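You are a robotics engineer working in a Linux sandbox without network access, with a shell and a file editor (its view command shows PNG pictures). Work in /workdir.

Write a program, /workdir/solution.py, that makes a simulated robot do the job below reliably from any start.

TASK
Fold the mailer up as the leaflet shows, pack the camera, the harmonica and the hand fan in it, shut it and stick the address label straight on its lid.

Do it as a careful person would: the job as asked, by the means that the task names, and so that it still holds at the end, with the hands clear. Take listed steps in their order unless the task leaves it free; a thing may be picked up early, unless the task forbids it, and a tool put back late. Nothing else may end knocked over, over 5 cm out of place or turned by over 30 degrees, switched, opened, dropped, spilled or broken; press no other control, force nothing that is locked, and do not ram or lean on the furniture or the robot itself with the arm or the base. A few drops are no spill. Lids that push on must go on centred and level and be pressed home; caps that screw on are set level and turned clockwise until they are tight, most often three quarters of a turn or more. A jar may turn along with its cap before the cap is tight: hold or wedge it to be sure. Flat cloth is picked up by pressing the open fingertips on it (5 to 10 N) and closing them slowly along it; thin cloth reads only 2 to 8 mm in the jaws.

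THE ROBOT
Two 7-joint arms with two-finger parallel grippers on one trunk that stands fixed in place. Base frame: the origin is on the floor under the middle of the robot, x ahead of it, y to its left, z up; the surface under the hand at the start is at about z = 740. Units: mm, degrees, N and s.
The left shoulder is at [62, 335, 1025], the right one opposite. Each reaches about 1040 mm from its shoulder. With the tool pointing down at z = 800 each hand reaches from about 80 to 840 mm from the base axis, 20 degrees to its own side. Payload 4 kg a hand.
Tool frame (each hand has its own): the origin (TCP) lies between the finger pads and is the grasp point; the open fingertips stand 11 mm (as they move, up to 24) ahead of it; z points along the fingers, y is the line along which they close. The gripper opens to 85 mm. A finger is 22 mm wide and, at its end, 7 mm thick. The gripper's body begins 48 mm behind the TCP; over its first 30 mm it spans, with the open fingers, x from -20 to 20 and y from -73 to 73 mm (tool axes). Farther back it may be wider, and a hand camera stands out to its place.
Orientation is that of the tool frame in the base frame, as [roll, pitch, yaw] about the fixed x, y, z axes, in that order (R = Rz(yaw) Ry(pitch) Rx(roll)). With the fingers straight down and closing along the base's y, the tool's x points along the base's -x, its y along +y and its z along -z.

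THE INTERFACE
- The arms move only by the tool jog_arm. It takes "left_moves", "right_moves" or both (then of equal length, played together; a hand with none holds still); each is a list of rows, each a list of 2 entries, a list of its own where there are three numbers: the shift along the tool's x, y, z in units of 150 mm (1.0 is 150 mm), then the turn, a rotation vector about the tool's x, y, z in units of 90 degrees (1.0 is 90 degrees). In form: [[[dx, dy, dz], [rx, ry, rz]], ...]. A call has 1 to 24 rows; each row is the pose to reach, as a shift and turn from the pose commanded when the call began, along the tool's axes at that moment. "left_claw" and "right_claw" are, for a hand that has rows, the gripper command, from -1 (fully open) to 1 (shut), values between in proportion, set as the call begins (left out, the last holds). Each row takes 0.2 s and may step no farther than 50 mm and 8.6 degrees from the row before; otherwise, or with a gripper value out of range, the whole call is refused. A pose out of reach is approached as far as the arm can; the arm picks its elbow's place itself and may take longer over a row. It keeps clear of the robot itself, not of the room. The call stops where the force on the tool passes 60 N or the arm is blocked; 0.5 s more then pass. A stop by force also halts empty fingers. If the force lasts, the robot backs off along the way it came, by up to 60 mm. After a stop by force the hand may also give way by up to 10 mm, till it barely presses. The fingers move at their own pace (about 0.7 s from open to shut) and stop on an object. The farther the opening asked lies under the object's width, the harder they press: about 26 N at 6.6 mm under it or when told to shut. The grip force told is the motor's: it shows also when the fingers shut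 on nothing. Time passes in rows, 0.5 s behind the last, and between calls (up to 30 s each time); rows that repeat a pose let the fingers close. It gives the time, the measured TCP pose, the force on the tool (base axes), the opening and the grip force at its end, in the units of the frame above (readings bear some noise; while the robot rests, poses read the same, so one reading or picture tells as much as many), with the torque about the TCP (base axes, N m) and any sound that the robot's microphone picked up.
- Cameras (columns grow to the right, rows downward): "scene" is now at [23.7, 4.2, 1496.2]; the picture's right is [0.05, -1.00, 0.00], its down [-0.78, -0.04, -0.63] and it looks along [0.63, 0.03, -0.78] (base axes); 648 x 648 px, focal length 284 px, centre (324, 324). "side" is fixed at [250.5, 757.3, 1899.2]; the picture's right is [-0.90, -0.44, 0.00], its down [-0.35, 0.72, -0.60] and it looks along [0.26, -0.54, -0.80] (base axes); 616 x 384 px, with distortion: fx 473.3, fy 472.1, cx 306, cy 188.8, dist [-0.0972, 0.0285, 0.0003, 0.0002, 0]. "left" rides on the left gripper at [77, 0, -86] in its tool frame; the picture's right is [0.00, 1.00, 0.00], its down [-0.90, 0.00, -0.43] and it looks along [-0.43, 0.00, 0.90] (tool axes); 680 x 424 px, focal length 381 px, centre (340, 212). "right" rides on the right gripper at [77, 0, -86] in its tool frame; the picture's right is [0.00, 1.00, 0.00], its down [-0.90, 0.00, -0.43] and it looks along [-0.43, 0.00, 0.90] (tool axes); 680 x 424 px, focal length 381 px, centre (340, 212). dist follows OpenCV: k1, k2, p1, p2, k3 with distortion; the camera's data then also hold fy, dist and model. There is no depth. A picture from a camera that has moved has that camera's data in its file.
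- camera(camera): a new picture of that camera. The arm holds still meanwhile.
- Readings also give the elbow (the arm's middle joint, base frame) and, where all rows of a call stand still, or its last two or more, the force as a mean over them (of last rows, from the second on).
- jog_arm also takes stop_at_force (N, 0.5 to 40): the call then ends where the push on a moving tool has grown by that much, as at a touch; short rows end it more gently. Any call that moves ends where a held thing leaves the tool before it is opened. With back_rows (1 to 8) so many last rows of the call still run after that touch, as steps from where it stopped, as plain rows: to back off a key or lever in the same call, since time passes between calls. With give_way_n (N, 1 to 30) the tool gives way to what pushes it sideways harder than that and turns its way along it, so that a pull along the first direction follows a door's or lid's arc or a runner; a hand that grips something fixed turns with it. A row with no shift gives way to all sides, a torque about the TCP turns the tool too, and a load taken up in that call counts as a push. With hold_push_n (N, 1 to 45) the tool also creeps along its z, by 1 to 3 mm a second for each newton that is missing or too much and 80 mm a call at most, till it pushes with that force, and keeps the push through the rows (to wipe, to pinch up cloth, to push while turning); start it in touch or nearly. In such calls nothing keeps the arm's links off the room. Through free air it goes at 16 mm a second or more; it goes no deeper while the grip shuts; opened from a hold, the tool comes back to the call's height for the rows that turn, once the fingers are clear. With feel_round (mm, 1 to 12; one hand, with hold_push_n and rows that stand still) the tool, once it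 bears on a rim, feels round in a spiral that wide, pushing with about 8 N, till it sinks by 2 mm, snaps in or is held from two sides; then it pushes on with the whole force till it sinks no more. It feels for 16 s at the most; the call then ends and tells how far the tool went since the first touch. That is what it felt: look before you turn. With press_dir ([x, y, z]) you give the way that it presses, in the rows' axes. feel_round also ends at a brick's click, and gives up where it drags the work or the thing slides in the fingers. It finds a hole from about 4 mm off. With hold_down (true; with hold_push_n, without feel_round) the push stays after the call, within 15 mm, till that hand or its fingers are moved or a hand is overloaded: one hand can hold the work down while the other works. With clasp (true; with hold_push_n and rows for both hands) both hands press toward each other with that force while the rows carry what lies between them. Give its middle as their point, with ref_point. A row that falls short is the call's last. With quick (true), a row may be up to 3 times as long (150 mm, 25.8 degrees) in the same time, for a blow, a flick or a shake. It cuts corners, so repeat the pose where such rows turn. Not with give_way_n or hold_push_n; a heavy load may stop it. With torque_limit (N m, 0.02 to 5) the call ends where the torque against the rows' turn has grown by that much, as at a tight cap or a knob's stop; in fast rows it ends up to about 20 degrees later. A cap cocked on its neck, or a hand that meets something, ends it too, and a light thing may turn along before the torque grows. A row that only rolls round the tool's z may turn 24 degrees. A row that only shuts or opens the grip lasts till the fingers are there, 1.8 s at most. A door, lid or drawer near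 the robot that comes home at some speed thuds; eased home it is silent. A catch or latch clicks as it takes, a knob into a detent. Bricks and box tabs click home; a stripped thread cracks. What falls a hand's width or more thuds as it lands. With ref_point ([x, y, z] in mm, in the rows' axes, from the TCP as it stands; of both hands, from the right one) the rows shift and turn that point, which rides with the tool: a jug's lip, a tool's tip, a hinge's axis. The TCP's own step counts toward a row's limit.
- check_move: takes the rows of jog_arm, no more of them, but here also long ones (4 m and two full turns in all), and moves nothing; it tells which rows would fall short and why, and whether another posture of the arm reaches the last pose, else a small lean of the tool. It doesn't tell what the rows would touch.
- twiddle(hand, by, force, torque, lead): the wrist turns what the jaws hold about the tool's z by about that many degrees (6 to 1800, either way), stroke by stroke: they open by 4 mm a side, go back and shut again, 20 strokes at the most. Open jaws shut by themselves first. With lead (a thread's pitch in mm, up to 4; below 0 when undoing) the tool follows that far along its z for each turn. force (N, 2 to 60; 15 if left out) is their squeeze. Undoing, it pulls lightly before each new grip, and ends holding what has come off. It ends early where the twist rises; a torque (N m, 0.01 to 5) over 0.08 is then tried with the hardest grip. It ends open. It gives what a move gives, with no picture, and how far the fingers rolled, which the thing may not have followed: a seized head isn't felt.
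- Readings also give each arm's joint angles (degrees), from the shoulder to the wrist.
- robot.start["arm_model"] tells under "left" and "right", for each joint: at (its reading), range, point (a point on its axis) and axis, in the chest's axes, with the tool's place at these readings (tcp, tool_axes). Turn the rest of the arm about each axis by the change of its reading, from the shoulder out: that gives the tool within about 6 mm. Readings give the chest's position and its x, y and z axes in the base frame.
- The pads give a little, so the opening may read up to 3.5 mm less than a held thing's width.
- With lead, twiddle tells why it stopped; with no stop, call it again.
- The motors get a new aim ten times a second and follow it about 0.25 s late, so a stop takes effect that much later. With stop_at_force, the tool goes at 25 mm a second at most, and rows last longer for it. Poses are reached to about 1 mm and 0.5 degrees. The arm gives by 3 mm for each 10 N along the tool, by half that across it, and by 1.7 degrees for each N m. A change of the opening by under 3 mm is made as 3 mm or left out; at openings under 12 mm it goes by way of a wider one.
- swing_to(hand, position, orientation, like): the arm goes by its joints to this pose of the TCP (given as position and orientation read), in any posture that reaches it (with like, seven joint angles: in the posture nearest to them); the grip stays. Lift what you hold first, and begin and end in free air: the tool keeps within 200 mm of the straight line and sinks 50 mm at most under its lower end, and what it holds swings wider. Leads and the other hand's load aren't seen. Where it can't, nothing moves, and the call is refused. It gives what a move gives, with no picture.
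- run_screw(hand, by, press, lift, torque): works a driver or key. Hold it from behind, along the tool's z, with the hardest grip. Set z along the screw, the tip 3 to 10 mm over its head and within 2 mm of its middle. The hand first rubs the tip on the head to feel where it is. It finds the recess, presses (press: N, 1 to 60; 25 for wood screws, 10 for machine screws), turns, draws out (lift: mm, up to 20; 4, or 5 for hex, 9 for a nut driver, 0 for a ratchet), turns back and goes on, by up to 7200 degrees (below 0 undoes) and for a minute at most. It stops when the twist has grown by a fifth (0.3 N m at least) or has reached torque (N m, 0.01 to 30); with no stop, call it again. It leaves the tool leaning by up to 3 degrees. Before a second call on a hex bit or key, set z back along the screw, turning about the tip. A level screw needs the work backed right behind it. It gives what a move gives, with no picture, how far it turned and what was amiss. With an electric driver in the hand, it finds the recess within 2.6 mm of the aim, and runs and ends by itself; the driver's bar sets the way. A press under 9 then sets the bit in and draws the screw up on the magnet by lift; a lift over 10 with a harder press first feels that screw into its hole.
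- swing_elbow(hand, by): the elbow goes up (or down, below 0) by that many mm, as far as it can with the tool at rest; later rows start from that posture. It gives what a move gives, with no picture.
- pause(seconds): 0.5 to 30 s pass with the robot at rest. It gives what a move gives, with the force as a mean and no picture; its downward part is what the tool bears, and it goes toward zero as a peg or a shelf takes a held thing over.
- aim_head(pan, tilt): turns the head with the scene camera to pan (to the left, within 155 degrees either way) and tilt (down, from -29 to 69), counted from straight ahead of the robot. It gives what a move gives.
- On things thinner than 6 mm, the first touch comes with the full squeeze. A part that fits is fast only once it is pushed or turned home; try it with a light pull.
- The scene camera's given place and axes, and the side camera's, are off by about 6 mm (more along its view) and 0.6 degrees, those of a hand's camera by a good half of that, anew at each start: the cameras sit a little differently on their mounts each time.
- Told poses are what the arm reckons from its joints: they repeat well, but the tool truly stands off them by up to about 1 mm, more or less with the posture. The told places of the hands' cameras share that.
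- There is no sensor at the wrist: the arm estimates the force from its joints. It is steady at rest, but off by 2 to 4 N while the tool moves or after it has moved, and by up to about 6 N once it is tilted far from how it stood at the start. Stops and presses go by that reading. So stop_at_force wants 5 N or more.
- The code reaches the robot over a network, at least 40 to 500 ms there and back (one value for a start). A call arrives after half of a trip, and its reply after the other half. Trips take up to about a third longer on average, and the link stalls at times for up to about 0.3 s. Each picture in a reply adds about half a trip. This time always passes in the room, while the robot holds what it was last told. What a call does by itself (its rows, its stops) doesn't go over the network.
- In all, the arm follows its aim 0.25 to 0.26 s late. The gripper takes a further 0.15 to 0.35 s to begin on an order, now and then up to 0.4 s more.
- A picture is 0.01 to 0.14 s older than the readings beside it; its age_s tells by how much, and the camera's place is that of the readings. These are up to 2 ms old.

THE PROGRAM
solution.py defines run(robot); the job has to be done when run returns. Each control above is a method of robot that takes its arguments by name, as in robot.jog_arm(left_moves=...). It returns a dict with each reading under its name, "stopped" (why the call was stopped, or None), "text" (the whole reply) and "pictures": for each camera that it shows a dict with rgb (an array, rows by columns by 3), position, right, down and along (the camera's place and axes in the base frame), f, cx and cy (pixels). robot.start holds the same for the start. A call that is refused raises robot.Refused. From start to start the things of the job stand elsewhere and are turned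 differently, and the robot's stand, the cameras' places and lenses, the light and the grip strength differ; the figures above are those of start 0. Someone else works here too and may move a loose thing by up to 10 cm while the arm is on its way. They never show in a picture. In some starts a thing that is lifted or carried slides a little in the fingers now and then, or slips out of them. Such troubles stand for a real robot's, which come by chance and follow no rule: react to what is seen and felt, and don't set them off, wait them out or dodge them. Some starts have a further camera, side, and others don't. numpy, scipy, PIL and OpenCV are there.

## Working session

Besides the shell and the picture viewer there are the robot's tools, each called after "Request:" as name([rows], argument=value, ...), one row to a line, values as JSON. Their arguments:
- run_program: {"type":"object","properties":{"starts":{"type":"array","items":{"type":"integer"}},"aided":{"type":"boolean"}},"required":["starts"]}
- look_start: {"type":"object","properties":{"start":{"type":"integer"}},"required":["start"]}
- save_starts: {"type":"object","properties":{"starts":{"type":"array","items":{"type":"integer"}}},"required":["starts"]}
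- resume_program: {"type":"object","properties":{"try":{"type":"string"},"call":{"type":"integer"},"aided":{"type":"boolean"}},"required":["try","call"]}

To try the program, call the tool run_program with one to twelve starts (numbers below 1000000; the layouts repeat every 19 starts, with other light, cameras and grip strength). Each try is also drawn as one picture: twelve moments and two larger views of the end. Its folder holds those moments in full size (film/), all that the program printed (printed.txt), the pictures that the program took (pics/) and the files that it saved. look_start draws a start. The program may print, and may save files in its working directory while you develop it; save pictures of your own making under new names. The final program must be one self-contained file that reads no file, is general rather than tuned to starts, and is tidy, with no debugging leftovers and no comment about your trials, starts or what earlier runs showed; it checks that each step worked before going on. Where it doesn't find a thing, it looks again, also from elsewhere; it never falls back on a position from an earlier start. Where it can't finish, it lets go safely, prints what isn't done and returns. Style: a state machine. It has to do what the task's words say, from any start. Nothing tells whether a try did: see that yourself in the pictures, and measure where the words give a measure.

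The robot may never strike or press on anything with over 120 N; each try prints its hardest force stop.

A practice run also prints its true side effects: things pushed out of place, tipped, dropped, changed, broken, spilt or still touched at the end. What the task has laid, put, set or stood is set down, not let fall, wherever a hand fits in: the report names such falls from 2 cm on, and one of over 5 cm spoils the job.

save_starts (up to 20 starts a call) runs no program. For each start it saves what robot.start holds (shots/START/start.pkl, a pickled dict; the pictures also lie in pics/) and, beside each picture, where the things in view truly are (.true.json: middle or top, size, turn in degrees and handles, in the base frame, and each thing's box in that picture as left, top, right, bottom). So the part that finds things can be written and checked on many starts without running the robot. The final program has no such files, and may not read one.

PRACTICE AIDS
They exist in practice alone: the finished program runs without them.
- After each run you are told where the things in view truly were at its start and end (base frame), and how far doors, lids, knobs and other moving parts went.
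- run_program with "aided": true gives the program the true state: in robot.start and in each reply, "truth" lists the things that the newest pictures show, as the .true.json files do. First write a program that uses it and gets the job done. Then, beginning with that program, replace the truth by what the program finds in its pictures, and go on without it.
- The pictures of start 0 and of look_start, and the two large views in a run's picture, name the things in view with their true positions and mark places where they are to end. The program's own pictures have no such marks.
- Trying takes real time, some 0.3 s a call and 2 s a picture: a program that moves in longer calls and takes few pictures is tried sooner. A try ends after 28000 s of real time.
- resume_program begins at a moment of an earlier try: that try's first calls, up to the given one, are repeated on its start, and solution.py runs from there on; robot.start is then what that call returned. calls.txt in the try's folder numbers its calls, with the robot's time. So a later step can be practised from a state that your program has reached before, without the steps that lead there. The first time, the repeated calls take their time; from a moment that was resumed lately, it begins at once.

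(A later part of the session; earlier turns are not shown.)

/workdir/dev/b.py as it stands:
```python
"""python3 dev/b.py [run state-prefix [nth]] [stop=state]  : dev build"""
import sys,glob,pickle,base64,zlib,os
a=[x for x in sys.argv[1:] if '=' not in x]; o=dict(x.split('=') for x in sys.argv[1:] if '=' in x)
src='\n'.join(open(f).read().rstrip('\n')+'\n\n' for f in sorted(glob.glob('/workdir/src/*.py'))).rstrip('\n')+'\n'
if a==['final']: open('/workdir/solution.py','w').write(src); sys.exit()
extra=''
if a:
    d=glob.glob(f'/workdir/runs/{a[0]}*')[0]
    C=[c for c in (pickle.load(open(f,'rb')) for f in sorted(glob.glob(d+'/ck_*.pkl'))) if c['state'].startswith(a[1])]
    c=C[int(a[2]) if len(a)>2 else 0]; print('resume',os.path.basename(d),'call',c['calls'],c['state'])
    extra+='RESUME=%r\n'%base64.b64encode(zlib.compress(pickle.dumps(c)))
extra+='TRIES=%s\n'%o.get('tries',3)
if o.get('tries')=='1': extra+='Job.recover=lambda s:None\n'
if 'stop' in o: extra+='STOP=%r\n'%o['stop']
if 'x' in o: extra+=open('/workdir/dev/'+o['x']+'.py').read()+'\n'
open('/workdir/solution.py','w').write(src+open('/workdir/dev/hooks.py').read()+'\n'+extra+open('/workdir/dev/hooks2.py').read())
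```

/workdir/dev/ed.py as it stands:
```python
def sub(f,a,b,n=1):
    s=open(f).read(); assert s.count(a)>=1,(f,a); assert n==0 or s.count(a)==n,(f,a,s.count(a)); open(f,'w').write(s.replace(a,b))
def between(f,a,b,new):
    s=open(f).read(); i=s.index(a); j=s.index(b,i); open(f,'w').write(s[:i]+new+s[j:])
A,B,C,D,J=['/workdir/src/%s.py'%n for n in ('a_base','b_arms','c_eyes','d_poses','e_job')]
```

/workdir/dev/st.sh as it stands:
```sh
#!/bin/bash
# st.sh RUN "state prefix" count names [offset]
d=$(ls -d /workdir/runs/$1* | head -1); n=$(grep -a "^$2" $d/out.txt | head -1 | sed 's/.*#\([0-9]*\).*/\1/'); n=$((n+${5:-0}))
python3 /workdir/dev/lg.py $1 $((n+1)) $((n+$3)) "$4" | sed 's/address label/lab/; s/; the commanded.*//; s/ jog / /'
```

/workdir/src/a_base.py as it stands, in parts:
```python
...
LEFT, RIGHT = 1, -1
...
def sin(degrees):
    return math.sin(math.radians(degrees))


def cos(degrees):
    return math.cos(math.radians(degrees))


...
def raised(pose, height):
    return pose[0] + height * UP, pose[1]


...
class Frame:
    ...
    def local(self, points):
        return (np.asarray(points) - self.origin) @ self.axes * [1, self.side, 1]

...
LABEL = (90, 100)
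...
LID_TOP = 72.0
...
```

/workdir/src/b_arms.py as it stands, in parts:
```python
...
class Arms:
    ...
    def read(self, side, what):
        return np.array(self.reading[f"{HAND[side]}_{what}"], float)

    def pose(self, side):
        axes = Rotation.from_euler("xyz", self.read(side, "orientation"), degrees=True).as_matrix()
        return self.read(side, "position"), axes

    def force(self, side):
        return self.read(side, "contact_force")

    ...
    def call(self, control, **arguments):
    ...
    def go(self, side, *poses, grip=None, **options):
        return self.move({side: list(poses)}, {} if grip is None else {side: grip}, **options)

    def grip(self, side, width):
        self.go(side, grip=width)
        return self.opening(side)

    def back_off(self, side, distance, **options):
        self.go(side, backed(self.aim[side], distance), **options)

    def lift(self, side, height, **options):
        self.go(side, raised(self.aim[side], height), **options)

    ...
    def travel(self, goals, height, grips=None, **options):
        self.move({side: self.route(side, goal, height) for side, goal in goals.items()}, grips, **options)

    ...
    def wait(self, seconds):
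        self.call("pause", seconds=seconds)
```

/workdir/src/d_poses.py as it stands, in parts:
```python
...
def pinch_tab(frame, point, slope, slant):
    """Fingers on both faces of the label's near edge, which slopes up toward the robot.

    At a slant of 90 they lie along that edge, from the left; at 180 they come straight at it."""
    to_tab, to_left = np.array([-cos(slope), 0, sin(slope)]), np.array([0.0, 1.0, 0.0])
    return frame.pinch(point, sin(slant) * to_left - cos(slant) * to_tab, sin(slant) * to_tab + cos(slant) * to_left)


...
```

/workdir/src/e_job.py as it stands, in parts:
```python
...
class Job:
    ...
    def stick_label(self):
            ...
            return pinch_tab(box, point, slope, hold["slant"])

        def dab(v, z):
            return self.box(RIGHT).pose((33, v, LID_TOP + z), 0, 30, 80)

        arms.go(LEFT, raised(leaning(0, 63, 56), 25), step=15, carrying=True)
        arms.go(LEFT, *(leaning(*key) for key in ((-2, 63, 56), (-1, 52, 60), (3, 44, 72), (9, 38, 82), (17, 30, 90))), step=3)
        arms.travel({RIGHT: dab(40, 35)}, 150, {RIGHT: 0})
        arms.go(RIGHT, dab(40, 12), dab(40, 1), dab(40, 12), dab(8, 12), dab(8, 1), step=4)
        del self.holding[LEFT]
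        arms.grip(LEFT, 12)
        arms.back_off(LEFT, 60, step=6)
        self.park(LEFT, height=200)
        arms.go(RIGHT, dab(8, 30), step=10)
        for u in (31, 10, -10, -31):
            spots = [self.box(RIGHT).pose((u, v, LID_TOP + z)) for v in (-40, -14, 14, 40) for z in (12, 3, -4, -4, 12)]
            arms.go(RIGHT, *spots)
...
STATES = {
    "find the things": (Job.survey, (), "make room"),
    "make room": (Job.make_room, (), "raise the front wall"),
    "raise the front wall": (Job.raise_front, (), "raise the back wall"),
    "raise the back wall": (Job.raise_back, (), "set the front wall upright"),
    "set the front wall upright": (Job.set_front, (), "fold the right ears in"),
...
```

```bash
cd /workdir; python3 - <<'E'
import json
L=[json.loads(l) for l in open('runs/075_start8/log.jsonl')]
for e in L:
    if e['n'] in (399,418) and e['control']!='look':
        for t in e['truth']:
            if 'mailer ' not in t['name'] or t['name']=='mailer lid': print(e['n'],t)
E
ls runs/075_start8 runs/075_start8/film; cat runs/075_start11/*.txt | grep -v '^[0-9]' | tail -30 | cut -c1-250; bash dev/st.sh 075_start11 "stick the" 12 "address label"
```

```text
399 {'name': 'mailer', 'centre': [463.0, 10.0, 741.0], 'size': [206.0, 128.0, 3.0], 'yaw': -90.0, 'tilt': 0, 'foot_top_z': [740.0, 743.0]}
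399 {'name': 'camera', 'centre': [456.0, 37.0, 753.0], 'size': [92.0, 54.0, 20.0], 'yaw': 2.0, 'tilt': 0, 'foot_top_z': [743.0, 763.0]}
399 {'name': 'harmonica', 'centre': [462.0, -23.0, 752.0], 'size': [102.0, 28.0, 19.0], 'yaw': 1.0, 'tilt': 0, 'foot_top_z': [743.0, 762.0]}
399 {'name': 'hand fan', 'centre': [452.0, 11.0, 771.0], 'size': [160.0, 26.0, 17.0], 'yaw': 91.0, 'tilt': 2, 'foot_top_z': [761.0, 781.0]}
399 {'name': 'address label', 'centre': [463.0, 12.0, 831.0], 'size': [100.0, 90.0, 0.0], 'yaw': -89.0, 'tilt': 15, 'foot_top_z': [812.0, 850.0]}
399 {'name': 'mailer lid', 'centre': [463.0, 10.0, 811.0], 'moves': 'turns', 'axis': [0.01, -1.0, 0.0], 'pivot': [525.0, 11.0, 810.0], 'now': 88.8, 'shut_open': [90.0, 0.0]}
418 {'name': 'mailer', 'centre': [463.0, 10.0, 741.0], 'size': [206.0, 128.0, 3.0], 'yaw': -90.0, 'tilt': 0, 'foot_top_z': [740.0, 743.0]}
418 {'name': 'camera', 'centre': [456.0, 37.0, 753.0], 'size': [92.0, 54.0, 20.0], 'yaw': 2.0, 'tilt': 0, 'foot_top_z': [743.0, 763.0]}
418 {'name': 'harmonica', 'centre': [462.0, -23.0, 752.0], 'size': [102.0, 28.0, 19.0], 'yaw': 1.0, 'tilt': 0, 'foot_top_z': [743.0, 762.0]}
418 {'name': 'hand fan', 'centre': [452.0, 11.0, 771.0], 'size': [160.0, 26.0, 17.0], 'yaw': 91.0, 'tilt': 2, 'foot_top_z': [761.0, 781.0]}
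418 {'name': 'address label', 'centre': [465.0, 20.0, 810.0], 'size': [100.0, 90.0, 0.0], 'yaw': -99.0, 'tilt': 2, 'foot_top_z': [808.0, 812.0]}
418 {'name': 'label feeder', 'centre': [387.0, 363.0, 777.0], 'size': [120.0, 118.0, 75.0], 'yaw': -118.0, 'tilt': 0, 'foot_top_z': [740.0, 815.0]}
runs/075_start8:
calls.txt
ck_0000.pkl
ck_0012.pkl
ck_0022.pkl
ck_0036.pkl
ck_0057.pkl
ck_0083.pkl
ck_0100.pkl
ck_0116.pkl
ck_0138.pkl
ck_0149.pkl
ck_0170.pkl
ck_0205.pkl
ck_0235.pkl
ck_0255.pkl
ck_0267.pkl
ck_0287.pkl
ck_0303.pkl
ck_0319.pkl
ck_0334.pkl
ck_0356.pkl
ck_0364.pkl
ck_0383.pkl
ck_0394.pkl
ck_0421.pkl
film
film.png
log.jsonl
out.txt
pics
printed.txt
solution.py

runs/075_start8/film:
00_0s.png
01_58s.png
02_107s.png
03_169s.png
04_241s.png
05_315s.png
06_424s.png
07_488s.png
08_575s.png
09_663s.png
10_783s.png
11_817s.png
lock the right wall #194 t408
  #204 [461 59 3.9] err 1 -3 -0 lid=-14 RfE=90(95) RbE=69 Rwing=5 Router=34 Ltop=90(81) Rtop=-6 Linner=90(98) Rinner=-6
  #225 [461 60 4.1] err 1 -1 0 lid=-13 RbE=69 Rwing=5 Ltop=90(81) Linner=90(98)
press the walls home #225 t473
  #232 [461 10 -0.3] err 0 -1 -0 lid=-14 Ltop=90(81) Rtop=90(81) Linner=90(98) Rinner=90(99)
  #245 [462 10 -0.3] err 1 -1 -0 lid=-16
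pack the camera #245 t502
  #261 [462 10 -0.3] err 1 -1 -0 lid=-16
pack the harmonica #261 t530
  TROUBLE #265 the fingers came down on the harmonica
  #271 [461 10 -0.3] err 0 -1 -0 lid=-17 LfE=84(90) RfE=85(90) LbE=85 RbE=85
pack the harmonica #271 t550
  #289 [461 10 -0.3] err 0 -1 -0 lid=-17 LfE=84(90) RfE=85(90) LbE=84 RbE=85
pack the hand fan #289 t585
  #305 [461 10 -0.3] err 0 -1 -0 lid=-16 LfE=84(90) RfE=85(90) LbE=84 RbE=85
fold the right wing #305 t614
  #321 [461 10 -0.6] err 2 -1 0 LfE=84 RfE=85 LbE=84(90) RbE=85
fold the left wing #321 t644
  #327 [460 10 -0.7] err 1 -1 0 lid=-6 LfE=84(90) RfE=85 LbE=84 RbE=85
  #343 [458 11 -0.3] err 0 -0 -0 LfE=84 RfE=85 LbE=84 RbE=84(90) Lwing=96
fold the tuck flap #343 t682
  #351 [472 12 -0.9] err 1 -2 0 lid=-6 flap=45 LfE=84(90) RfE=85 LbE=83 RbE=84 Lwing=97
shut the lid #351 t699
  #370 [466 12 -1.0] err 0 -2 -0 LfE=84(90) RfE=84(90) LbE=83 RbE=84 Lwing=97(92)
peel the label #370 t741
stick the label on #381 t772
  #399 [466 13 -1.0] err 0 -1 -0 LfE=84(90) RfE=84(90) LbE=83 RbE=84 Lwing=97(92)
stick the label on #381 t772
  #399 [466 13 -1.0] err 0 -1 -0 LfE=84(90) RfE=84(90) LbE=83 RbE=84 Lwing=97(92)
FAILS ['pack the harmonica: the fingers came down on the harmonica']
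382 L(10 33 166) w0.3 f(-1 -0 -0) M(-0 2 1 0) lab(26 9 131 -95) 
383 L(-7 33 105) w0.3 f(-0 2 0) M(-0 2 1 0) lab(8 8 92 -90) 
384 L(-7 33 103) w0.3 f(-0 2 2) M(-0 2 1 0) lab(8 8 90 -90) 
385 L(-7 33 103) w0.3 f(-1 -0 0) R(32 -41 107) w0.0 f(-1 -0 0) M(-0 2 1 0) lab(8 9 91 -89) 
386 R(33 -9 74) w0.0 f(-1 -1 4) M(-0 2 1 0) lab(8 9 90 -89) 
387 L(-7 33 102) w12.0 f(-1 -0 0) M(-0 2 1 0) lab(9 9 90 -89) 
388 L(-7 71 149) w12.0 f(-1 0 -0) M(-0 2 1 0) lab(9 11 73 -92) 
389 L(-29 215 301) w0.0 f(1 -2 1) M(-0 2 1 0) lab(9 11 73 -92) 
390 R(33 -9 102) w0.0 f(-1 -2 -0) M(-0 2 1 0) lab(9 11 72 -92) 
391 L(-29 215 300) w0.0 f(-2 2 0) R(30 -42 84) w0.0 f(-0 0 -1) M(-0 2 1 0) lab(9 11 70 -92) 
392 R(10 -41 84) w0.0 f(-1 1 -1) M(-0 2 1 0) lab(9 11 70 -92) 
393 L(-29 215 300) w0.0 f(-1 1 2) R(-11 -41 84) w0.0 f(-0 -2 -1) M(-0 2 1 0) lab(9 11 70 -92) 
```

```bash
cd /workdir; python3 - <<'E'
exec(open('dev/ed.py').read())
sub(J,"arms.go(RIGHT, dab(40, 12), dab(40, 1), dab(40, 12), dab(8, 12), dab(8, 1), step=4)",
"""for v in (38, -12, 12):
            arms.go(RIGHT, dab(v, 14), step=15)
            arms.go(RIGHT, dab(v, -5), step=4)
            arms.go(RIGHT, dab(v, 14), step=10)
        arms.go(RIGHT, dab(12, -4), step=4)""")
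E
python3 dev/b.py 075_start8 "stick the" tries=1
```

```text
resume 075_start8 call 394 stick the label on
```

Request:
resume_program(try="075_start8", call=394, aided=true)

```text
start 8: the program ran to its end; ended at 800 s after 30 calls; force stops 1, the hardest at 60 N; side effects: none; picture: runs/076_start8/film.png
truly, at the start (base frame, mm): mailer middle [397.0, -11.0, 741.0], turned -65.0 degrees; camera middle [352.0, -453.0, 750.0], turned -124.0 degrees; mailer inside top [401.0, -9.0, 743.0], turned -65.0 degrees; harmonica middle [587.0, -250.0, 749.0], turned -118.0 degrees; hand fan middle [596.0, -421.0, 748.0], turned 126.0 degrees; address label middle [353.0, 381.0, 815.0], turned -118.0 degrees; mailer lid middle [574.0, 73.0, 741.0], turned to -0.0 degrees (shut 90.0, open 0.0); mailer back wall middle [486.0, 31.0, 741.0], turned to -0.0 degrees (shut 90.0, open 0.0); mailer left lid wing middle [524.0, 179.0, 741.0], turned to 0.0 degrees (shut 90.0, open 0.0); mailer tuck flap middle [658.0, 113.0, 741.0], turned to -0.0 degrees (shut 90.0, open 0.0); mailer left back ear middle [430.0, 147.0, 741.0], turned to 0.0 degrees (shut 90.0, open 0.0); mailer right lid wing middle [625.0, -34.0, 741.0], turned to 0.0 degrees (shut 90.0, open 0.0); mailer right back ear middle [540.0, -86.0, 741.0], turned to 0.0 degrees (shut 90.0, open 0.0); mailer left outer wall middle [338.0, 113.0, 741.0], turned to 0.0 degrees (shut 90.0, open 0.0); mailer left wall top middle [321.0, 148.0, 741.0], turned to 0.0 degrees (shut 90.0, open 0.0); mailer right outer wall middle [456.0, -136.0, 741.0], turned to 0.0 degrees (shut 90.0, open 0.0)
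truly, at the end (base frame, mm): mailer middle [463.0, 10.0, 741.0], turned -90.0 degrees; camera middle [456.0, 37.0, 753.0], turned 2.0 degrees; mailer inside top [467.0, 10.0, 743.0], turned -90.0 degrees; harmonica middle [462.0, -23.0, 752.0], turned 1.0 degrees; hand fan middle [452.0, 11.0, 771.0], turned 91.0 degrees; address label middle [462.0, 12.0, 810.0], turned -91.0 degrees; mailer right wall top middle [463.0, -90.0, 811.0], turned to 90.2 degrees (shut 90.0, open 0.0); mailer left wall top middle [462.0, 110.0, 811.0], turned to 89.6 degrees (shut 90.0, open 0.0); label feeder middle [387.0, 363.0, 777.0], turned -118.0 degrees; mailer right outer wall middle [463.0, -93.0, 776.0], turned to 89.6 degrees (shut 90.0, open 0.0); mailer right lid wing middle [464.0, -80.0, 782.0], turned to 94.9 degrees (shut 90.0, open 0.0); mailer left outer wall middle [462.0, 114.0, 776.0], turned to 89.6 degrees (shut 90.0, open 0.0); mailer left lid wing middle [463.0, 101.0, 782.0], turned to 93.6 degrees (shut 90.0, open 0.0); mailer right front ear middle [428.0, -90.0, 775.0], turned to 89.6 degrees (shut 90.0, open 0.0); mailer left front ear middle [426.0, 110.0, 775.0], turned to 89.6 degrees (shut 90.0, open 0.0); mailer right inner wall middle [463.0, -86.0, 776.0], turned to 89.2 degrees (shut 90.0, open 0.0)
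truly, parts that move: mailer lid turns from 90 (shut) to 0 (open) degrees: -0 at the start, -15.6 to 91.5 on the way, 91.5 at the end; mailer back wall turns from 90 (shut) to 0 (open) degrees: -0 at the start, -0 to 91.1 on the way, 90.6 at the end; mailer left lid wing turns from 90 (shut) to 0 (open) degrees: 0 at the start, -1.2 to 167.5 on the way, 93.6 at the end; mailer tuck flap turns from 90 (shut) to 0 (open) degrees: -0 at the start, -0.6 to 111.7 on the way, 88.1 at the end; mailer left back ear turns from 90 (shut) to 0 (open) degrees: 0 at the start, -4.1 to 90 on the way, 89.6 at the end; mailer right lid wing turns from 90 (shut) to 0 (open) degrees: 0 at the start, 0 to 169.7 on the way, 94.9 at the end; mailer right back ear turns from 90 (shut) to 0 (open) degrees: 0 at the start, -4.1 to 90 on the way, 89.6 at the end; mailer left outer wall turns from 90 (shut) to 0 (open) degrees: 0 at the start, 0 to 90.4 on the way, 89.6 at the end
stick the label on #394 t743
  #421 [463 11 0.5] err -0 1 1 lid=86 LbE=84 Lwing=94 Rwing=95
FAILS []
```

```bash
cd /workdir; bash dev/st.sh 076_start8 "stick the" 24 "address label,lid"
```

```text
395 L(6 26 173) w0.3 f(2 -0 -1) R(-20 -213 300) w0.0 f(-1 5 -1) M(1 -0 1 -1) lid=89 lab(24 2 136 -95) 
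396 L(-15 26 115) w0.3 f(4 0 1) M(1 -0 1 -1) lid=89 lab(2 2 95 -90) 
397 L(-15 25 107) w0.3 f(5 0 0) M(1 -0 1 -1) lid=89 lab(1 2 91 -90) 
398 L(-14 26 106) w0.3 f(3 0 -0) R(32 -40 107) w0.0 f(-1 1 0) M(1 -0 1 -1) lid=89 lab(1 2 91 -90) 
399 R(33 -37 85) w0.0 f(-1 4 -0) M(1 -0 1 -1) lid=89 lab(1 2 91 -90) 
400 R(34 -38 73) w0.0 f(-4 0 13) M(1 -0 1 -1) lid=91 lab(1 2 91 -91) 
401 R(33 -37 85) w0.0 f(-2 3 2) M(1 -0 1 -1) lid=92 lab(1 1 91 -91) 
402 R(33 12 85) w0.0 f(-1 3 0) M(1 -0 1 -1) lid=92 lab(1 1 91 -91) 
403 R(33 13 73) w0.0 f(-3 1 12) M(1 -0 1 -1) lid=92 lab(1 1 90 -91) 
404 R(32 12 85) w0.0 f(-0 2 0) M(1 -0 1 -1) lid=92 lab(1 1 90 -91) 
405 R(32 -11 85) w0.0 f(-1 1 -0) M(1 -0 1 -1) lid=92 lab(1 1 90 -91) 
406 R(33 -11 73) w0.0 f(-4 1 14) M(1 -0 1 -1) lid=92 lab(1 1 90 -91) 
407 R(32 -11 86) w0.0 f(-1 2 -2) M(1 -0 1 -1) lid=92 lab(1 1 90 -91) 
408 R(33 -11 73) w0.0 f(-3 0 11) M(1 -0 1 -1) lid=92 lab(1 1 90 -91) 
409 L(-15 25 107) w11.9 f(3 -0 -1) M(1 -0 1 -1) lid=92 lab(1 1 90 -91) 
410 L(-15 77 139) w11.9 f(5 -1 -0) M(1 -0 1 -1) lid=92 lab(-0 2 74 -92) 
411 L(-23 216 300) w0.0 f(3 -2 -0) R(35 -10 73) w0.0 f(1 2 10) M(1 -0 1 -1) lid=92 lab(-0 2 70 -92) 
412 R(32 -7 102) w0.0 f(-1 3 -0) M(1 -0 1 -1) lid=92 lab(-0 2 70 -92) 
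413 L(-23 216 300) w0.0 f(2 -2 2) R(31 -39 83) w0.0 f(-1 1 1) M(1 -0 1 -1) lid=92 lab(-0 2 70 -92) 
414 L(-23 216 300) w0.0 f(3 -1 1) R(10 -39 84) w0.0 f(-1 2 1) M(1 -0 1 -1) lid=92 lab(-0 2 70 -92) 
415 L(-23 216 300) w0.0 f(1 0 1) R(-10 -39 83) w0.0 f(1 0 -0) M(1 -0 1 -1) lid=92 lab(-0 2 70 -92) 
416 L(-23 216 300) w0.0 f(2 2 2) R(-32 -39 83) w0.0 f(0 -0 0) M(1 -0 1 -1) lid=92 lab(-0 2 70 -92) 
417 R(-32 -39 143) w0.0 f(-1 1 0) M(1 -0 1 -1) lid=92 lab(-0 2 70 -92) 
418 L(-23 216 300) w0.0 f(4 -0 1) R(-27 -214 300) w0.0 f(-1 3 -0) M(1 -0 1 -1) lab(-0 2 70 -92) 
```

View /workdir/runs/076_start8/film.png

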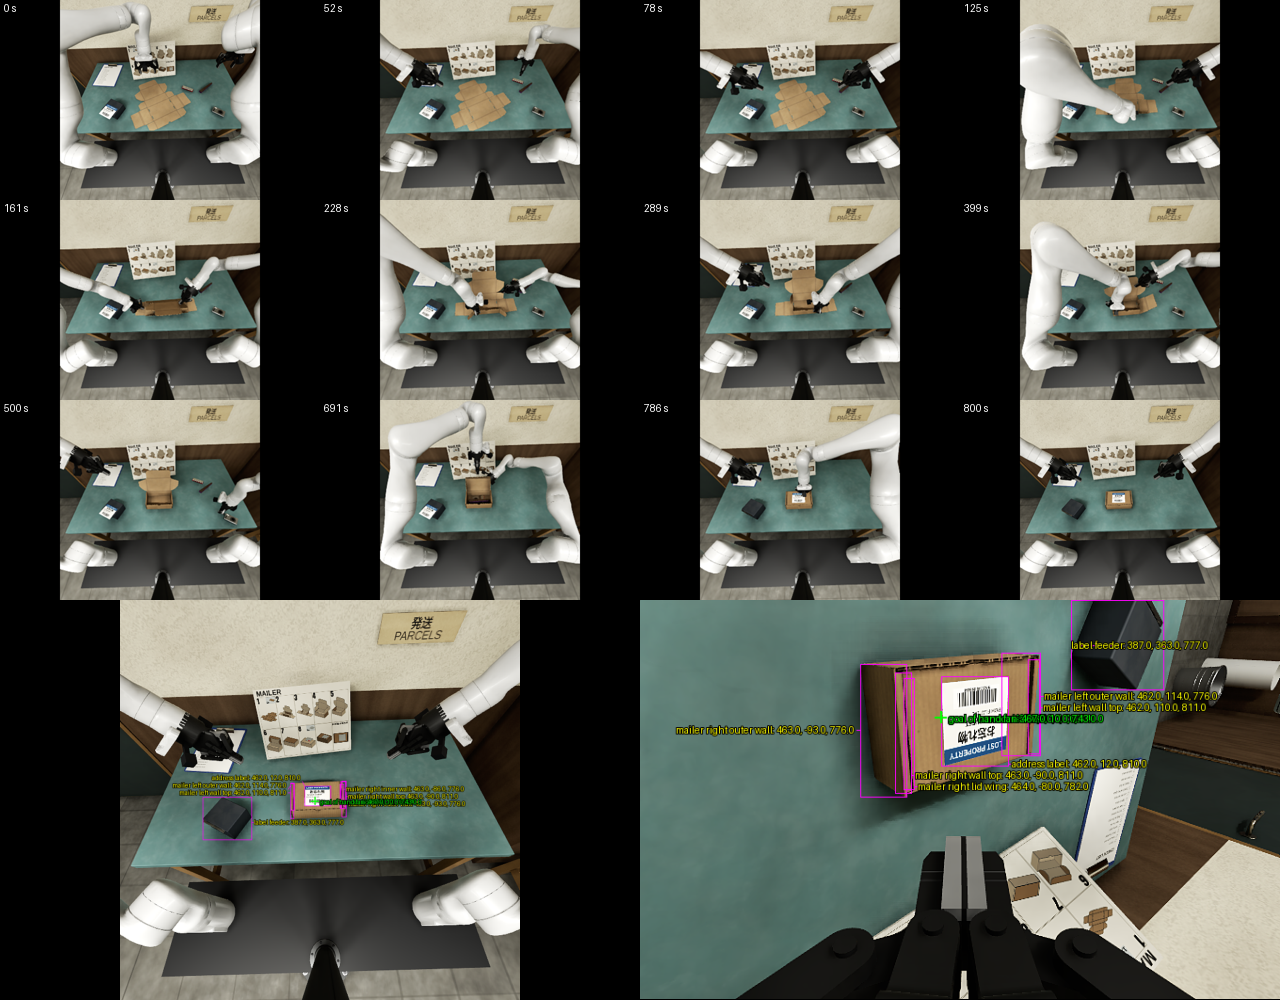

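```bash
cd /workdir; cat > dev/x.py <<'E'
def _stick(self):
    arms, box, hold = self.arms, self.box(), self.hold
    def leaning(slack, angle, slope):
        chord = hold["along"] + LABEL[0] / 2 - slack
        point = (LABEL[0] / 2 - chord * cos(angle), hold["across"], LID_TOP + chord * sin(angle))
        return pinch_tab(box, point, slope, hold["slant"])
    def dab(v, z):
        return self.box(RIGHT).pose((33, v, LID_TOP + z), 0, 30, 80)
    arms.go(LEFT, raised(leaning(0, 63, 56), 25), step=15, carrying=True)
    arms.go(LEFT, *(leaning(*key) for key in ((-2, 63, 56), (-1, 52, 60), (3, 44, 72), (9, 38, 82), (17, 30, 90))), step=3)
    arms.travel({RIGHT: dab(40, 35)}, 150, {RIGHT: 0})
    for v in (38, -12, 12):
        arms.go(RIGHT, dab(v, 14), step=15)
        arms.go(RIGHT, dab(v, -5), step=4)
        arms.go(RIGHT, dab(v, 14), step=10)
    arms.go(RIGHT, dab(40, 40))
    for k in range(5):
        arms.lift(LEFT, 6)
    for k in range(3):
        arms.lift(LEFT, 10)
    raise SystemExit
STATES["stick the label on"]=(_stick,(),None)
E
python3 dev/b.py 075_start8 "stick the" tries=1 x=x
```

```text
resume 075_start8 call 394 stick the label on
```

Request:
resume_program(try="075_start8", call=394, aided=true)

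```text
start 8: the program ran to its end; ended at 773 s after 22 calls; force stops 0; side effects: return label is still touched; picture: runs/077_start8/film.png
truly, at the start (base frame, mm): mailer middle [397.0, -11.0, 741.0], turned -65.0 degrees; camera middle [352.0, -453.0, 750.0], turned -124.0 degrees; mailer inside top [401.0, -9.0, 743.0], turned -65.0 degrees; harmonica middle [587.0, -250.0, 749.0], turned -118.0 degrees; hand fan middle [596.0, -421.0, 748.0], turned 126.0 degrees; address label middle [353.0, 381.0, 815.0], turned -118.0 degrees; mailer lid middle [574.0, 73.0, 741.0], turned to -0.0 degrees (shut 90.0, open 0.0); mailer back wall middle [486.0, 31.0, 741.0], turned to -0.0 degrees (shut 90.0, open 0.0); mailer left lid wing middle [524.0, 179.0, 741.0], turned to 0.0 degrees (shut 90.0, open 0.0); mailer tuck flap middle [658.0, 113.0, 741.0], turned to -0.0 degrees (shut 90.0, open 0.0); mailer left back ear middle [430.0, 147.0, 741.0], turned to 0.0 degrees (shut 90.0, open 0.0); mailer right lid wing middle [625.0, -34.0, 741.0], turned to 0.0 degrees (shut 90.0, open 0.0); mailer right back ear middle [540.0, -86.0, 741.0], turned to 0.0 degrees (shut 90.0, open 0.0); mailer left outer wall middle [338.0, 113.0, 741.0], turned to 0.0 degrees (shut 90.0, open 0.0); mailer left wall top middle [321.0, 148.0, 741.0], turned to 0.0 degrees (shut 90.0, open 0.0); mailer right outer wall middle [456.0, -136.0, 741.0], turned to 0.0 degrees (shut 90.0, open 0.0)
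truly, at the end (base frame, mm): mailer middle [463.0, 10.0, 741.0], turned -90.0 degrees; address label middle [447.0, 10.0, 865.0], turned -90.0 degrees; mailer right wall top middle [463.0, -90.0, 811.0], turned to 90.2 degrees (shut 90.0, open 0.0); mailer lid middle [463.0, 10.0, 808.0], turned to 91.5 degrees (shut 90.0, open 0.0); mailer right lid wing middle [464.0, -80.0, 782.0], turned to 94.9 degrees (shut 90.0, open 0.0); mailer right inner wall middle [463.0, -86.0, 776.0], turned to 89.2 degrees (shut 90.0, open 0.0); mailer back wall middle [526.0, 11.0, 776.0], turned to 90.6 degrees (shut 90.0, open 0.0); mailer right outer wall middle [463.0, -93.0, 776.0], turned to 89.6 degrees (shut 90.0, open 0.0); mailer left wall top middle [462.0, 110.0, 811.0], turned to 89.6 degrees (shut 90.0, open 0.0); mailer tuck flap middle [401.0, 10.0, 775.0], turned to 88.1 degrees (shut 90.0, open 0.0); mailer front wall middle [398.0, 10.0, 776.0], turned to 89.4 degrees (shut 90.0, open 0.0); mailer left inner wall middle [462.0, 107.0, 777.0], turned to 89.8 degrees (shut 90.0, open 0.0); mailer left outer wall middle [462.0, 114.0, 776.0], turned to 89.6 degrees (shut 90.0, open 0.0); label feeder middle [387.0, 363.0, 777.0], turned -118.0 degrees; leaflet middle [845.0, 57.0, 873.0], turned -83.0 degrees
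truly, parts that move: mailer lid turns from 90 (shut) to 0 (open) degrees: -0 at the start, -0 to 91.5 on the way, 91.5 at the end; mailer back wall turns from 90 (shut) to 0 (open) degrees: -0 at the start, -0 to 91.1 on the way, 90.6 at the end; mailer left lid wing turns from 90 (shut) to 0 (open) degrees: 0 at the start, 0 to 0 on the way, 0 at the end; mailer tuck flap turns from 90 (shut) to 0 (open) degrees: -0 at the start, -0 to 90.8 on the way, 88.1 at the end; mailer left back ear turns from 90 (shut) to 0 (open) degrees: 0 at the start, 0 to 0 on the way, 0 at the end; mailer right lid wing turns from 90 (shut) to 0 (open) degrees: 0 at the start, 0 to 95 on the way, 94.9 at the end; mailer right back ear turns from 90 (shut) to 0 (open) degrees: 0 at the start, 0 to 0 on the way, 0 at the end; mailer left outer wall turns from 90 (shut) to 0 (open) degrees: 0 at the start, 0 to 89.6 on the way, 89.6 at the end
stick the label on #394 t743
FAILS []
```

```bash
cd /workdir; bash dev/st.sh 077_start8 "stick the" 24 "address label,lid" | tail -12;  python3 - <<'E'
import json
L=[json.loads(l) for l in open('runs/077_start8/log.jsonl')]
for e in L[-10:]:
    print(e['n'],[(t['foot_top_z'],t['tilt']) for t in e['truth'] if t['name']=='address label'])
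E
```

```text
405 R(33 -11 86) w0.0 f(-1 2 -0) lid=92 lab(1 1 90 -91) 
406 R(33 -11 73) w0.0 f(-4 1 14) lid=92 lab(1 1 90 -91) 
407 R(33 -11 86) w0.0 f(0 1 -1) lid=92 lab(1 1 90 -91) 
408 R(33 -39 112) w0.0 f(-1 3 -0) lid=92 lab(1 1 90 -91) 
409 L(-14 26 113) w0.3 f(3 1 -0) lid=92 lab(1 1 93 -91) 
410 L(-14 25 119) w0.3 f(3 -1 -1) lid=92 lab(-0 1 96 -91) 
411 L(-15 26 125) w0.3 f(5 -0 -1) lid=92 lab(-1 1 99 -91) 
412 L(-15 26 130) w0.3 f(2 -1 -2) lid=92 lab(-2 -0 102 -92) 
413 L(-15 26 137) w0.3 f(5 -0 -2) lid=92 lab(-3 1 105 -92) 
414 L(-15 26 147) w0.3 f(4 -1 -1) lid=92 lab(-6 -0 110 -93) 
415 L(-14 26 157) w0.3 f(4 -1 1) lid=92 lab(-11 -0 115 -92) 
416 L(-15 26 167) w0.3 f(5 -1 1) lid=92 lab(-15 -0 125 -91) 
407 [([811.0, 850.0], 15)]
408 [([811.0, 850.0], 15)]
409 [([811.0, 856.0], 20)]
410 [([811.0, 862.0], 26)]
411 [([811.0, 868.0], 31)]
412 [([811.0, 873.0], 37)]
413 [([811.0, 879.0], 44)]
414 [([810.0, 889.0], 57)]
415 [([809.0, 901.0], 84)]
416 [([818.0, 911.0], 89)]
```

```bash
cd /workdir; cat > dev/x.py <<'E'
def _stick(self):
    arms, box, hold = self.arms, self.box(), self.hold
    def leaning(slack, angle, slope):
        chord = hold["along"] + LABEL[0] / 2 - slack
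        point = (LABEL[0] / 2 - chord * cos(angle), hold["across"], LID_TOP + chord * sin(angle))
        return pinch_tab(box, point, slope, hold["slant"])
    def dab(v, z):
        return self.box(RIGHT).pose((33, v, LID_TOP + z), 0, 30, 80)
    arms.go(LEFT, raised(leaning(0, 63, 56), 25), step=15, carrying=True)
    arms.travel({RIGHT: dab(40, 40)}, 150, {RIGHT: 0})
    def lay():
        arms.go(LEFT, *(leaning(*key) for key in ((-2, 63, 56), (-1, 52, 60), (3, 44, 72), (9, 38, 82), (17, 30, 90))), step=3)
    def pull():
        for k in range(10):
            arms.lift(LEFT, 6)
            r=arms.call('pause',seconds=0.6)
            t=[t for t in r['truth'] if t['name']=='address label'][0]
            print('   ',k,np.round(arms.force(LEFT),1),box.local(t['centre']).round(),t['foot_top_z'],t['tilt'],t['yaw'])
        arms.go(LEFT, raised(leaning(0, 63, 56), 25), step=15, carrying=True)
    lay(); print('none'); pull()
    lay()
    for v in (38, 12, -12):
        arms.go(RIGHT, dab(v, 14), step=15)
        arms.go(RIGHT, dab(v, -9), step=4)
        arms.wait(2)
        print(arms.force(RIGHT))
        arms.go(RIGHT, dab(v, 14), step=10)
    arms.go(RIGHT, dab(40, 40))
    print('hard'); pull()
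    raise SystemExit
STATES["stick the label on"]=(_stick,(),None)
E
python3 dev/b.py 075_start8 "stick the" tries=1 x=x
```

```text
resume 075_start8 call 394 stick the label on
```

Request:
resume_program(try="075_start8", call=394, aided=true)

```text
start 8: the program ran to its end; ended at 821 s after 61 calls; force stops 0; side effects: return label is still touched; picture: runs/078_start8/film.png
truly, at the start (base frame, mm): mailer middle [397.0, -11.0, 741.0], turned -65.0 degrees; camera middle [352.0, -453.0, 750.0], turned -124.0 degrees; mailer inside top [401.0, -9.0, 743.0], turned -65.0 degrees; harmonica middle [587.0, -250.0, 749.0], turned -118.0 degrees; hand fan middle [596.0, -421.0, 748.0], turned 126.0 degrees; address label middle [353.0, 381.0, 815.0], turned -118.0 degrees; mailer lid middle [574.0, 73.0, 741.0], turned to -0.0 degrees (shut 90.0, open 0.0); mailer back wall middle [486.0, 31.0, 741.0], turned to -0.0 degrees (shut 90.0, open 0.0); mailer left lid wing middle [524.0, 179.0, 741.0], turned to 0.0 degrees (shut 90.0, open 0.0); mailer tuck flap middle [658.0, 113.0, 741.0], turned to -0.0 degrees (shut 90.0, open 0.0); mailer left back ear middle [430.0, 147.0, 741.0], turned to 0.0 degrees (shut 90.0, open 0.0); mailer right lid wing middle [625.0, -34.0, 741.0], turned to 0.0 degrees (shut 90.0, open 0.0); mailer right back ear middle [540.0, -86.0, 741.0], turned to 0.0 degrees (shut 90.0, open 0.0); mailer left outer wall middle [338.0, 113.0, 741.0], turned to 0.0 degrees (shut 90.0, open 0.0); mailer left wall top middle [321.0, 148.0, 741.0], turned to 0.0 degrees (shut 90.0, open 0.0); mailer right outer wall middle [456.0, -136.0, 741.0], turned to 0.0 degrees (shut 90.0, open 0.0)
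truly, at the end (base frame, mm): mailer middle [463.0, 10.0, 741.0], turned -90.0 degrees; address label middle [482.0, 12.0, 874.0], turned -102.0 degrees; mailer right wall top middle [464.0, -90.0, 811.0], turned to 90.2 degrees (shut 90.0, open 0.0); mailer lid middle [464.0, 10.0, 808.0], turned to 91.5 degrees (shut 90.0, open 0.0); mailer right lid wing middle [465.0, -79.0, 782.0], turned to 94.9 degrees (shut 90.0, open 0.0); mailer right inner wall middle [464.0, -86.0, 776.0], turned to 89.2 degrees (shut 90.0, open 0.0); mailer back wall middle [526.0, 11.0, 776.0], turned to 90.6 degrees (shut 90.0, open 0.0); mailer right outer wall middle [464.0, -93.0, 776.0], turned to 89.6 degrees (shut 90.0, open 0.0); mailer left wall top middle [462.0, 111.0, 811.0], turned to 89.6 degrees (shut 90.0, open 0.0); mailer tuck flap middle [402.0, 10.0, 775.0], turned to 88.1 degrees (shut 90.0, open 0.0); mailer front wall middle [398.0, 10.0, 776.0], turned to 89.4 degrees (shut 90.0, open 0.0); mailer left lid wing middle [463.0, 101.0, 782.0], turned to 93.6 degrees (shut 90.0, open 0.0); mailer left inner wall middle [462.0, 107.0, 777.0], turned to 89.9 degrees (shut 90.0, open 0.0); mailer left outer wall middle [462.0, 114.0, 776.0], turned to 89.6 degrees (shut 90.0, open 0.0); label feeder middle [387.0, 363.0, 777.0], turned -118.0 degrees; leaflet middle [845.0, 57.0, 873.0], turned -83.0 degrees
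truly, parts that move: mailer lid turns from 90 (shut) to 0 (open) degrees: -0 at the start, -0 to 91.5 on the way, 91.5 at the end; mailer back wall turns from 90 (shut) to 0 (open) degrees: -0 at the start, -0 to 91.1 on the way, 90.6 at the end; mailer left lid wing turns from 90 (shut) to 0 (open) degrees: 0 at the start, 0 to 93.6 on the way, 93.6 at the end; mailer tuck flap turns from 90 (shut) to 0 (open) degrees: -0 at the start, -0 to 90.8 on the way, 88.1 at the end; mailer left back ear turns from 90 (shut) to 0 (open) degrees: 0 at the start, 0 to 0 on the way, 0 at the end; mailer right lid wing turns from 90 (shut) to 0 (open) degrees: 0 at the start, 0 to 95 on the way, 94.9 at the end; mailer right back ear turns from 90 (shut) to 0 (open) degrees: 0 at the start, 0 to 0 on the way, 0 at the end; mailer left outer wall turns from 90 (shut) to 0 (open) degrees: 0 at the start, 0 to 89.6 on the way, 89.6 at the end
    8 [ 5.  -0.4  1.6] [-14.  -0. 118.] [811.0, 905.0] 90 -89.0
    9 [ 2.1 -1.3  0.4] [-15.  -0. 124.] [818.0, 911.0] 90 -90.0
FAILS []
```

```bash
cd /workdir; cat runs/078_start8/out.txt
```

```text
stick the label on #394 t743
none
    0 [ 2.9 -0.3  0.1] [ 1.  2. 94.] [812.0, 856.0] 20 -89.0
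    1 [1.6 1.1 0.2] [-0.  2. 97.] [812.0, 862.0] 26 -89.0
    2 [ 2.8  0.3 -1.4] [ -0.   3. 100.] [812.0, 868.0] 32 -89.0
    3 [ 2.5 -1.5 -0.6] [ -1.   2. 103.] [812.0, 874.0] 38 -90.0
    4 [ 1.7 -0.2 -0.3] [ -2.   2. 106.] [812.0, 880.0] 44 -90.0
    5 [4.  0.8 0.3] [ -4.   2. 109.] [812.0, 886.0] 52 -90.0
    6 [3.5 0.6 0.7] [ -5.   2. 112.] [812.0, 892.0] 62 -91.0
    7 [ 1.9  0.2 -1. ] [ -7.   2. 115.] [812.0, 898.0] 81 -89.0
    8 [4.  0.1 0.2] [-15.   2. 119.] [814.0, 904.0] 90 -89.0
    9 [ 3.3 -1.2 -0.7] [-14.   2. 125.] [820.0, 910.0] 89 -90.0
[-3.9 -1.3 22.4]
[-5.  -0.7 19.4]
[-3.2 -1.2 19.1]
hard
    0 [ 5.2 -1.6 -0.3] [ 1.  1. 93.] [811.0, 854.0] 18 -90.0
    1 [ 3.1 -0.4 -1.2] [-0.  1. 96.] [811.0, 860.0] 24 -90.0
    2 [ 2.9 -0.4 -0.5] [-1.  1. 99.] [811.0, 866.0] 30 -91.0
    3 [ 1.4 -0.8 -0.9] [ -2.  -0. 101.] [811.0, 872.0] 36 -91.0
    4 [ 3.6 -1.6 -0.5] [ -3.  -0. 104.] [811.0, 878.0] 43 -91.0
    5 [ 2.9 -0.7 -0.2] [ -4.   1. 107.] [811.0, 884.0] 51 -92.0
    6 [ 5.9 -0.5 -0.3] [ -5.  -0. 110.] [810.0, 890.0] 64 -93.0
    7 [4.4 0.8 0.6] [ -7.  -0. 114.] [810.0, 898.0] 77 -87.0
    8 [ 5.  -0.4  1.6] [-14.  -0. 118.] [811.0, 905.0] 90 -89.0
    9 [ 2.1 -1.3  0.4] [-15.  -0. 124.] [818.0, 911.0] 90 -90.0
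```

```bash
cd /workdir; cat > dev/x.py <<'E'
def _stick(self):
    arms, box, hold = self.arms, self.box(), self.hold
    def leaning(slack, angle, slope):
        chord = hold["along"] + LABEL[0] / 2 - slack
        point = (LABEL[0] / 2 - chord * cos(angle), hold["across"], LID_TOP + chord * sin(angle))
        return pinch_tab(box, point, slope, hold["slant"])
    def dab(v, z):
        return self.box(RIGHT).pose((33, v, LID_TOP + z), 0, 30, 80)
    def show(w):
        r=arms.call('pause',seconds=0.6)
        t=[t for t in r['truth'] if t['name']=='address label'][0]; m=[t for t in r['truth'] if t['name']=='mailer'][0]
        print('   ',w,np.round(arms.force(RIGHT),1),box.local(t['centre']).round(),t['foot_top_z'],t['tilt'],t['yaw'],'box',box.local(m['centre']).round(),m['yaw'])
    arms.go(LEFT, raised(leaning(0, 63, 56), 25), step=15, carrying=True)
    arms.travel({RIGHT: dab(40, 40)}, 150, {RIGHT: 0})
    arms.go(LEFT, *(leaning(*key) for key in ((-2, 63, 56), (-1, 52, 60), (3, 44, 72), (9, 38, 82), (17, 30, 90))), step=3)
    arms.go(RIGHT, dab(12, 14), dab(12, -5), step=4); show('dab')
    arms.grip(LEFT, 12); show('open')
    arms.back_off(LEFT, 60, step=6); show('backed')
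    arms.go(LEFT, box.pose((20,80,130),0,30,90),grip=0); show('')
    arms.go(LEFT, box.pose((20,80,80),0,30,90), box.pose((20,80,62),0,30,90),step=5); show('left holds')
    arms.go(RIGHT, dab(12, 30), step=10); show('lifted')
    R=self.box(RIGHT)
    def twist(z):
        arms.go(RIGHT, R.pose((0,25,LID_TOP+12),0,0,0), R.pose((0,25,LID_TOP+z),0,0,0),step=4); show('press %d'%z)
        arms.go(RIGHT, R.pose((0,35,LID_TOP+z),0,0,0),step=2); show('drag')
        arms.go(RIGHT, R.pose((0,35,LID_TOP+12),0,0,0),step=4); show('up')
    twist(-4); twist(-7)
    for u in (31, 10, -10, -31):
        spots = [self.box(RIGHT).pose((u, v, LID_TOP + z)) for v in (-10, 14, 40) for z in (12, 3, -9, -9, 12)]
        arms.go(RIGHT, *spots)
    show('pressed')
    twist(-4); twist(-7)
    raise SystemExit
STATES["stick the label on"]=(_stick,(),None)
E
python3 dev/b.py 075_start8 "stick the" tries=1 x=x
```

```text
resume 075_start8 call 394 stick the label on
```

Request:
resume_program(try="075_start8", call=394, aided=true)

```text
start 8: the program ran to its end; ended at 759 s after 6 calls; force stops 0; side effects: return label is still touched; return box lid is still touched; picture: runs/079_start8/film.png
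truly, at the start (base frame, mm): mailer middle [397.0, -11.0, 741.0], turned -65.0 degrees; camera middle [352.0, -453.0, 750.0], turned -124.0 degrees; mailer inside top [401.0, -9.0, 743.0], turned -65.0 degrees; harmonica middle [587.0, -250.0, 749.0], turned -118.0 degrees; hand fan middle [596.0, -421.0, 748.0], turned 126.0 degrees; address label middle [353.0, 381.0, 815.0], turned -118.0 degrees; mailer lid middle [574.0, 73.0, 741.0], turned to -0.0 degrees (shut 90.0, open 0.0); mailer back wall middle [486.0, 31.0, 741.0], turned to -0.0 degrees (shut 90.0, open 0.0); mailer left lid wing middle [524.0, 179.0, 741.0], turned to 0.0 degrees (shut 90.0, open 0.0); mailer tuck flap middle [658.0, 113.0, 741.0], turned to -0.0 degrees (shut 90.0, open 0.0); mailer left back ear middle [430.0, 147.0, 741.0], turned to 0.0 degrees (shut 90.0, open 0.0); mailer right lid wing middle [625.0, -34.0, 741.0], turned to 0.0 degrees (shut 90.0, open 0.0); mailer right back ear middle [540.0, -86.0, 741.0], turned to 0.0 degrees (shut 90.0, open 0.0); mailer left outer wall middle [338.0, 113.0, 741.0], turned to 0.0 degrees (shut 90.0, open 0.0); mailer left wall top middle [321.0, 148.0, 741.0], turned to 0.0 degrees (shut 90.0, open 0.0); mailer right outer wall middle [456.0, -136.0, 741.0], turned to 0.0 degrees (shut 90.0, open 0.0)
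truly, at the end (base frame, mm): address label middle [463.0, 13.0, 831.0], turned -89.0 degrees; mailer lid middle [463.0, 10.0, 808.0], turned to 91.3 degrees (shut 90.0, open 0.0); mailer back wall middle [526.0, 11.0, 776.0], turned to 90.8 degrees (shut 90.0, open 0.0); mailer left wall top middle [462.0, 110.0, 811.0], turned to 89.6 degrees (shut 90.0, open 0.0); mailer right wall top middle [463.0, -90.0, 811.0], turned to 90.2 degrees (shut 90.0, open 0.0); mailer right lid wing middle [464.0, -80.0, 782.0], turned to 95.0 degrees (shut 90.0, open 0.0); mailer left inner wall middle [462.0, 107.0, 777.0], turned to 89.8 degrees (shut 90.0, open 0.0); mailer right inner wall middle [463.0, -86.0, 776.0], turned to 89.2 degrees (shut 90.0, open 0.0); mailer left outer wall middle [462.0, 114.0, 776.0], turned to 89.6 degrees (shut 90.0, open 0.0); mailer right outer wall middle [463.0, -93.0, 776.0], turned to 89.6 degrees (shut 90.0, open 0.0); mailer tuck flap middle [401.0, 10.0, 775.0], turned to 88.3 degrees (shut 90.0, open 0.0); mailer front wall middle [398.0, 10.0, 776.0], turned to 89.3 degrees (shut 90.0, open 0.0); label feeder middle [387.0, 363.0, 777.0], turned -118.0 degrees; leaflet middle [845.0, 57.0, 873.0], turned -83.0 degrees
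truly, parts that move: mailer lid turns from 90 (shut) to 0 (open) degrees: -0 at the start, -0 to 91.3 on the way, 91.3 at the end; mailer back wall turns from 90 (shut) to 0 (open) degrees: -0 at the start, -0 to 91.1 on the way, 90.8 at the end; mailer left lid wing turns from 90 (shut) to 0 (open) degrees: 0 at the start, 0 to 0 on the way, 0 at the end; mailer tuck flap turns from 90 (shut) to 0 (open) degrees: -0 at the start, -0 to 90.8 on the way, 88.3 at the end; mailer left back ear turns from 90 (shut) to 0 (open) degrees: 0 at the start, 0 to 0 on the way, 0 at the end; mailer right lid wing turns from 90 (shut) to 0 (open) degrees: 0 at the start, 0 to 95 on the way, 95 at the end; mailer right back ear turns from 90 (shut) to 0 (open) degrees: 0 at the start, 0 to 0 on the way, 0 at the end; mailer left outer wall turns from 90 (shut) to 0 (open) degrees: 0 at the start, 0 to 89.6 on the way, 89.6 at the end
stick the label on #394 t743
        ~~~~^^^^^^^
  File "solution.py", line 1472, in run
    action(job, *arguments)
    ~~~~~~^^^^^^^^^^^^^^^^^
  File "solution.py", line 1571, in f
    try: return action(job,*a)
                ~~~~~~^^^^^^^^
  File "solution.py", line 1533, in _stick
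    arms.go(RIGHT, dab(12, 14), dab(12, -5), step=4); show('dab')
                                                      ~~~~^^^^^^^
  File "solution.py", line 1528, in show
    t=[t for t in r['truth'] if t['name']=='address label'][0]; m=[t for t in r['truth'] if t['name']=='mailer'][0]
                                                                  ~~~~~~~~~~~~~~~~~~~~~~~~~~~~~~~~~~~~~~~~~~~~~~^^^
IndexError: list index out of range

FAILS []
```

```bash
cd /workdir; cat runs/079_start8/out.txt
```

```text
stick the label on #394 t743
        ~~~~^^^^^^^
  File "solution.py", line 1472, in run
    action(job, *arguments)
    ~~~~~~^^^^^^^^^^^^^^^^^
  File "solution.py", line 1571, in f
    try: return action(job,*a)
                ~~~~~~^^^^^^^^
  File "solution.py", line 1533, in _stick
    arms.go(RIGHT, dab(12, 14), dab(12, -5), step=4); show('dab')
                                                      ~~~~^^^^^^^
  File "solution.py", line 1528, in show
    t=[t for t in r['truth'] if t['name']=='address label'][0]; m=[t for t in r['truth'] if t['name']=='mailer'][0]
                                                                  ~~~~~~~~~~~~~~~~~~~~~~~~~~~~~~~~~~~~~~~~~~~~~~^^^
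IndexError: list index out of range
```

```bash
cd /workdir; sed -i "s/t\['name'\]=='mailer'\]/t['name']=='mailer lid']/; s/,m\['yaw'\])/,m['axis'])/" dev/x.py; python3 dev/b.py 075_start8 "stick the" tries=1 x=x
```

```text
resume 075_start8 call 394 stick the label on
```

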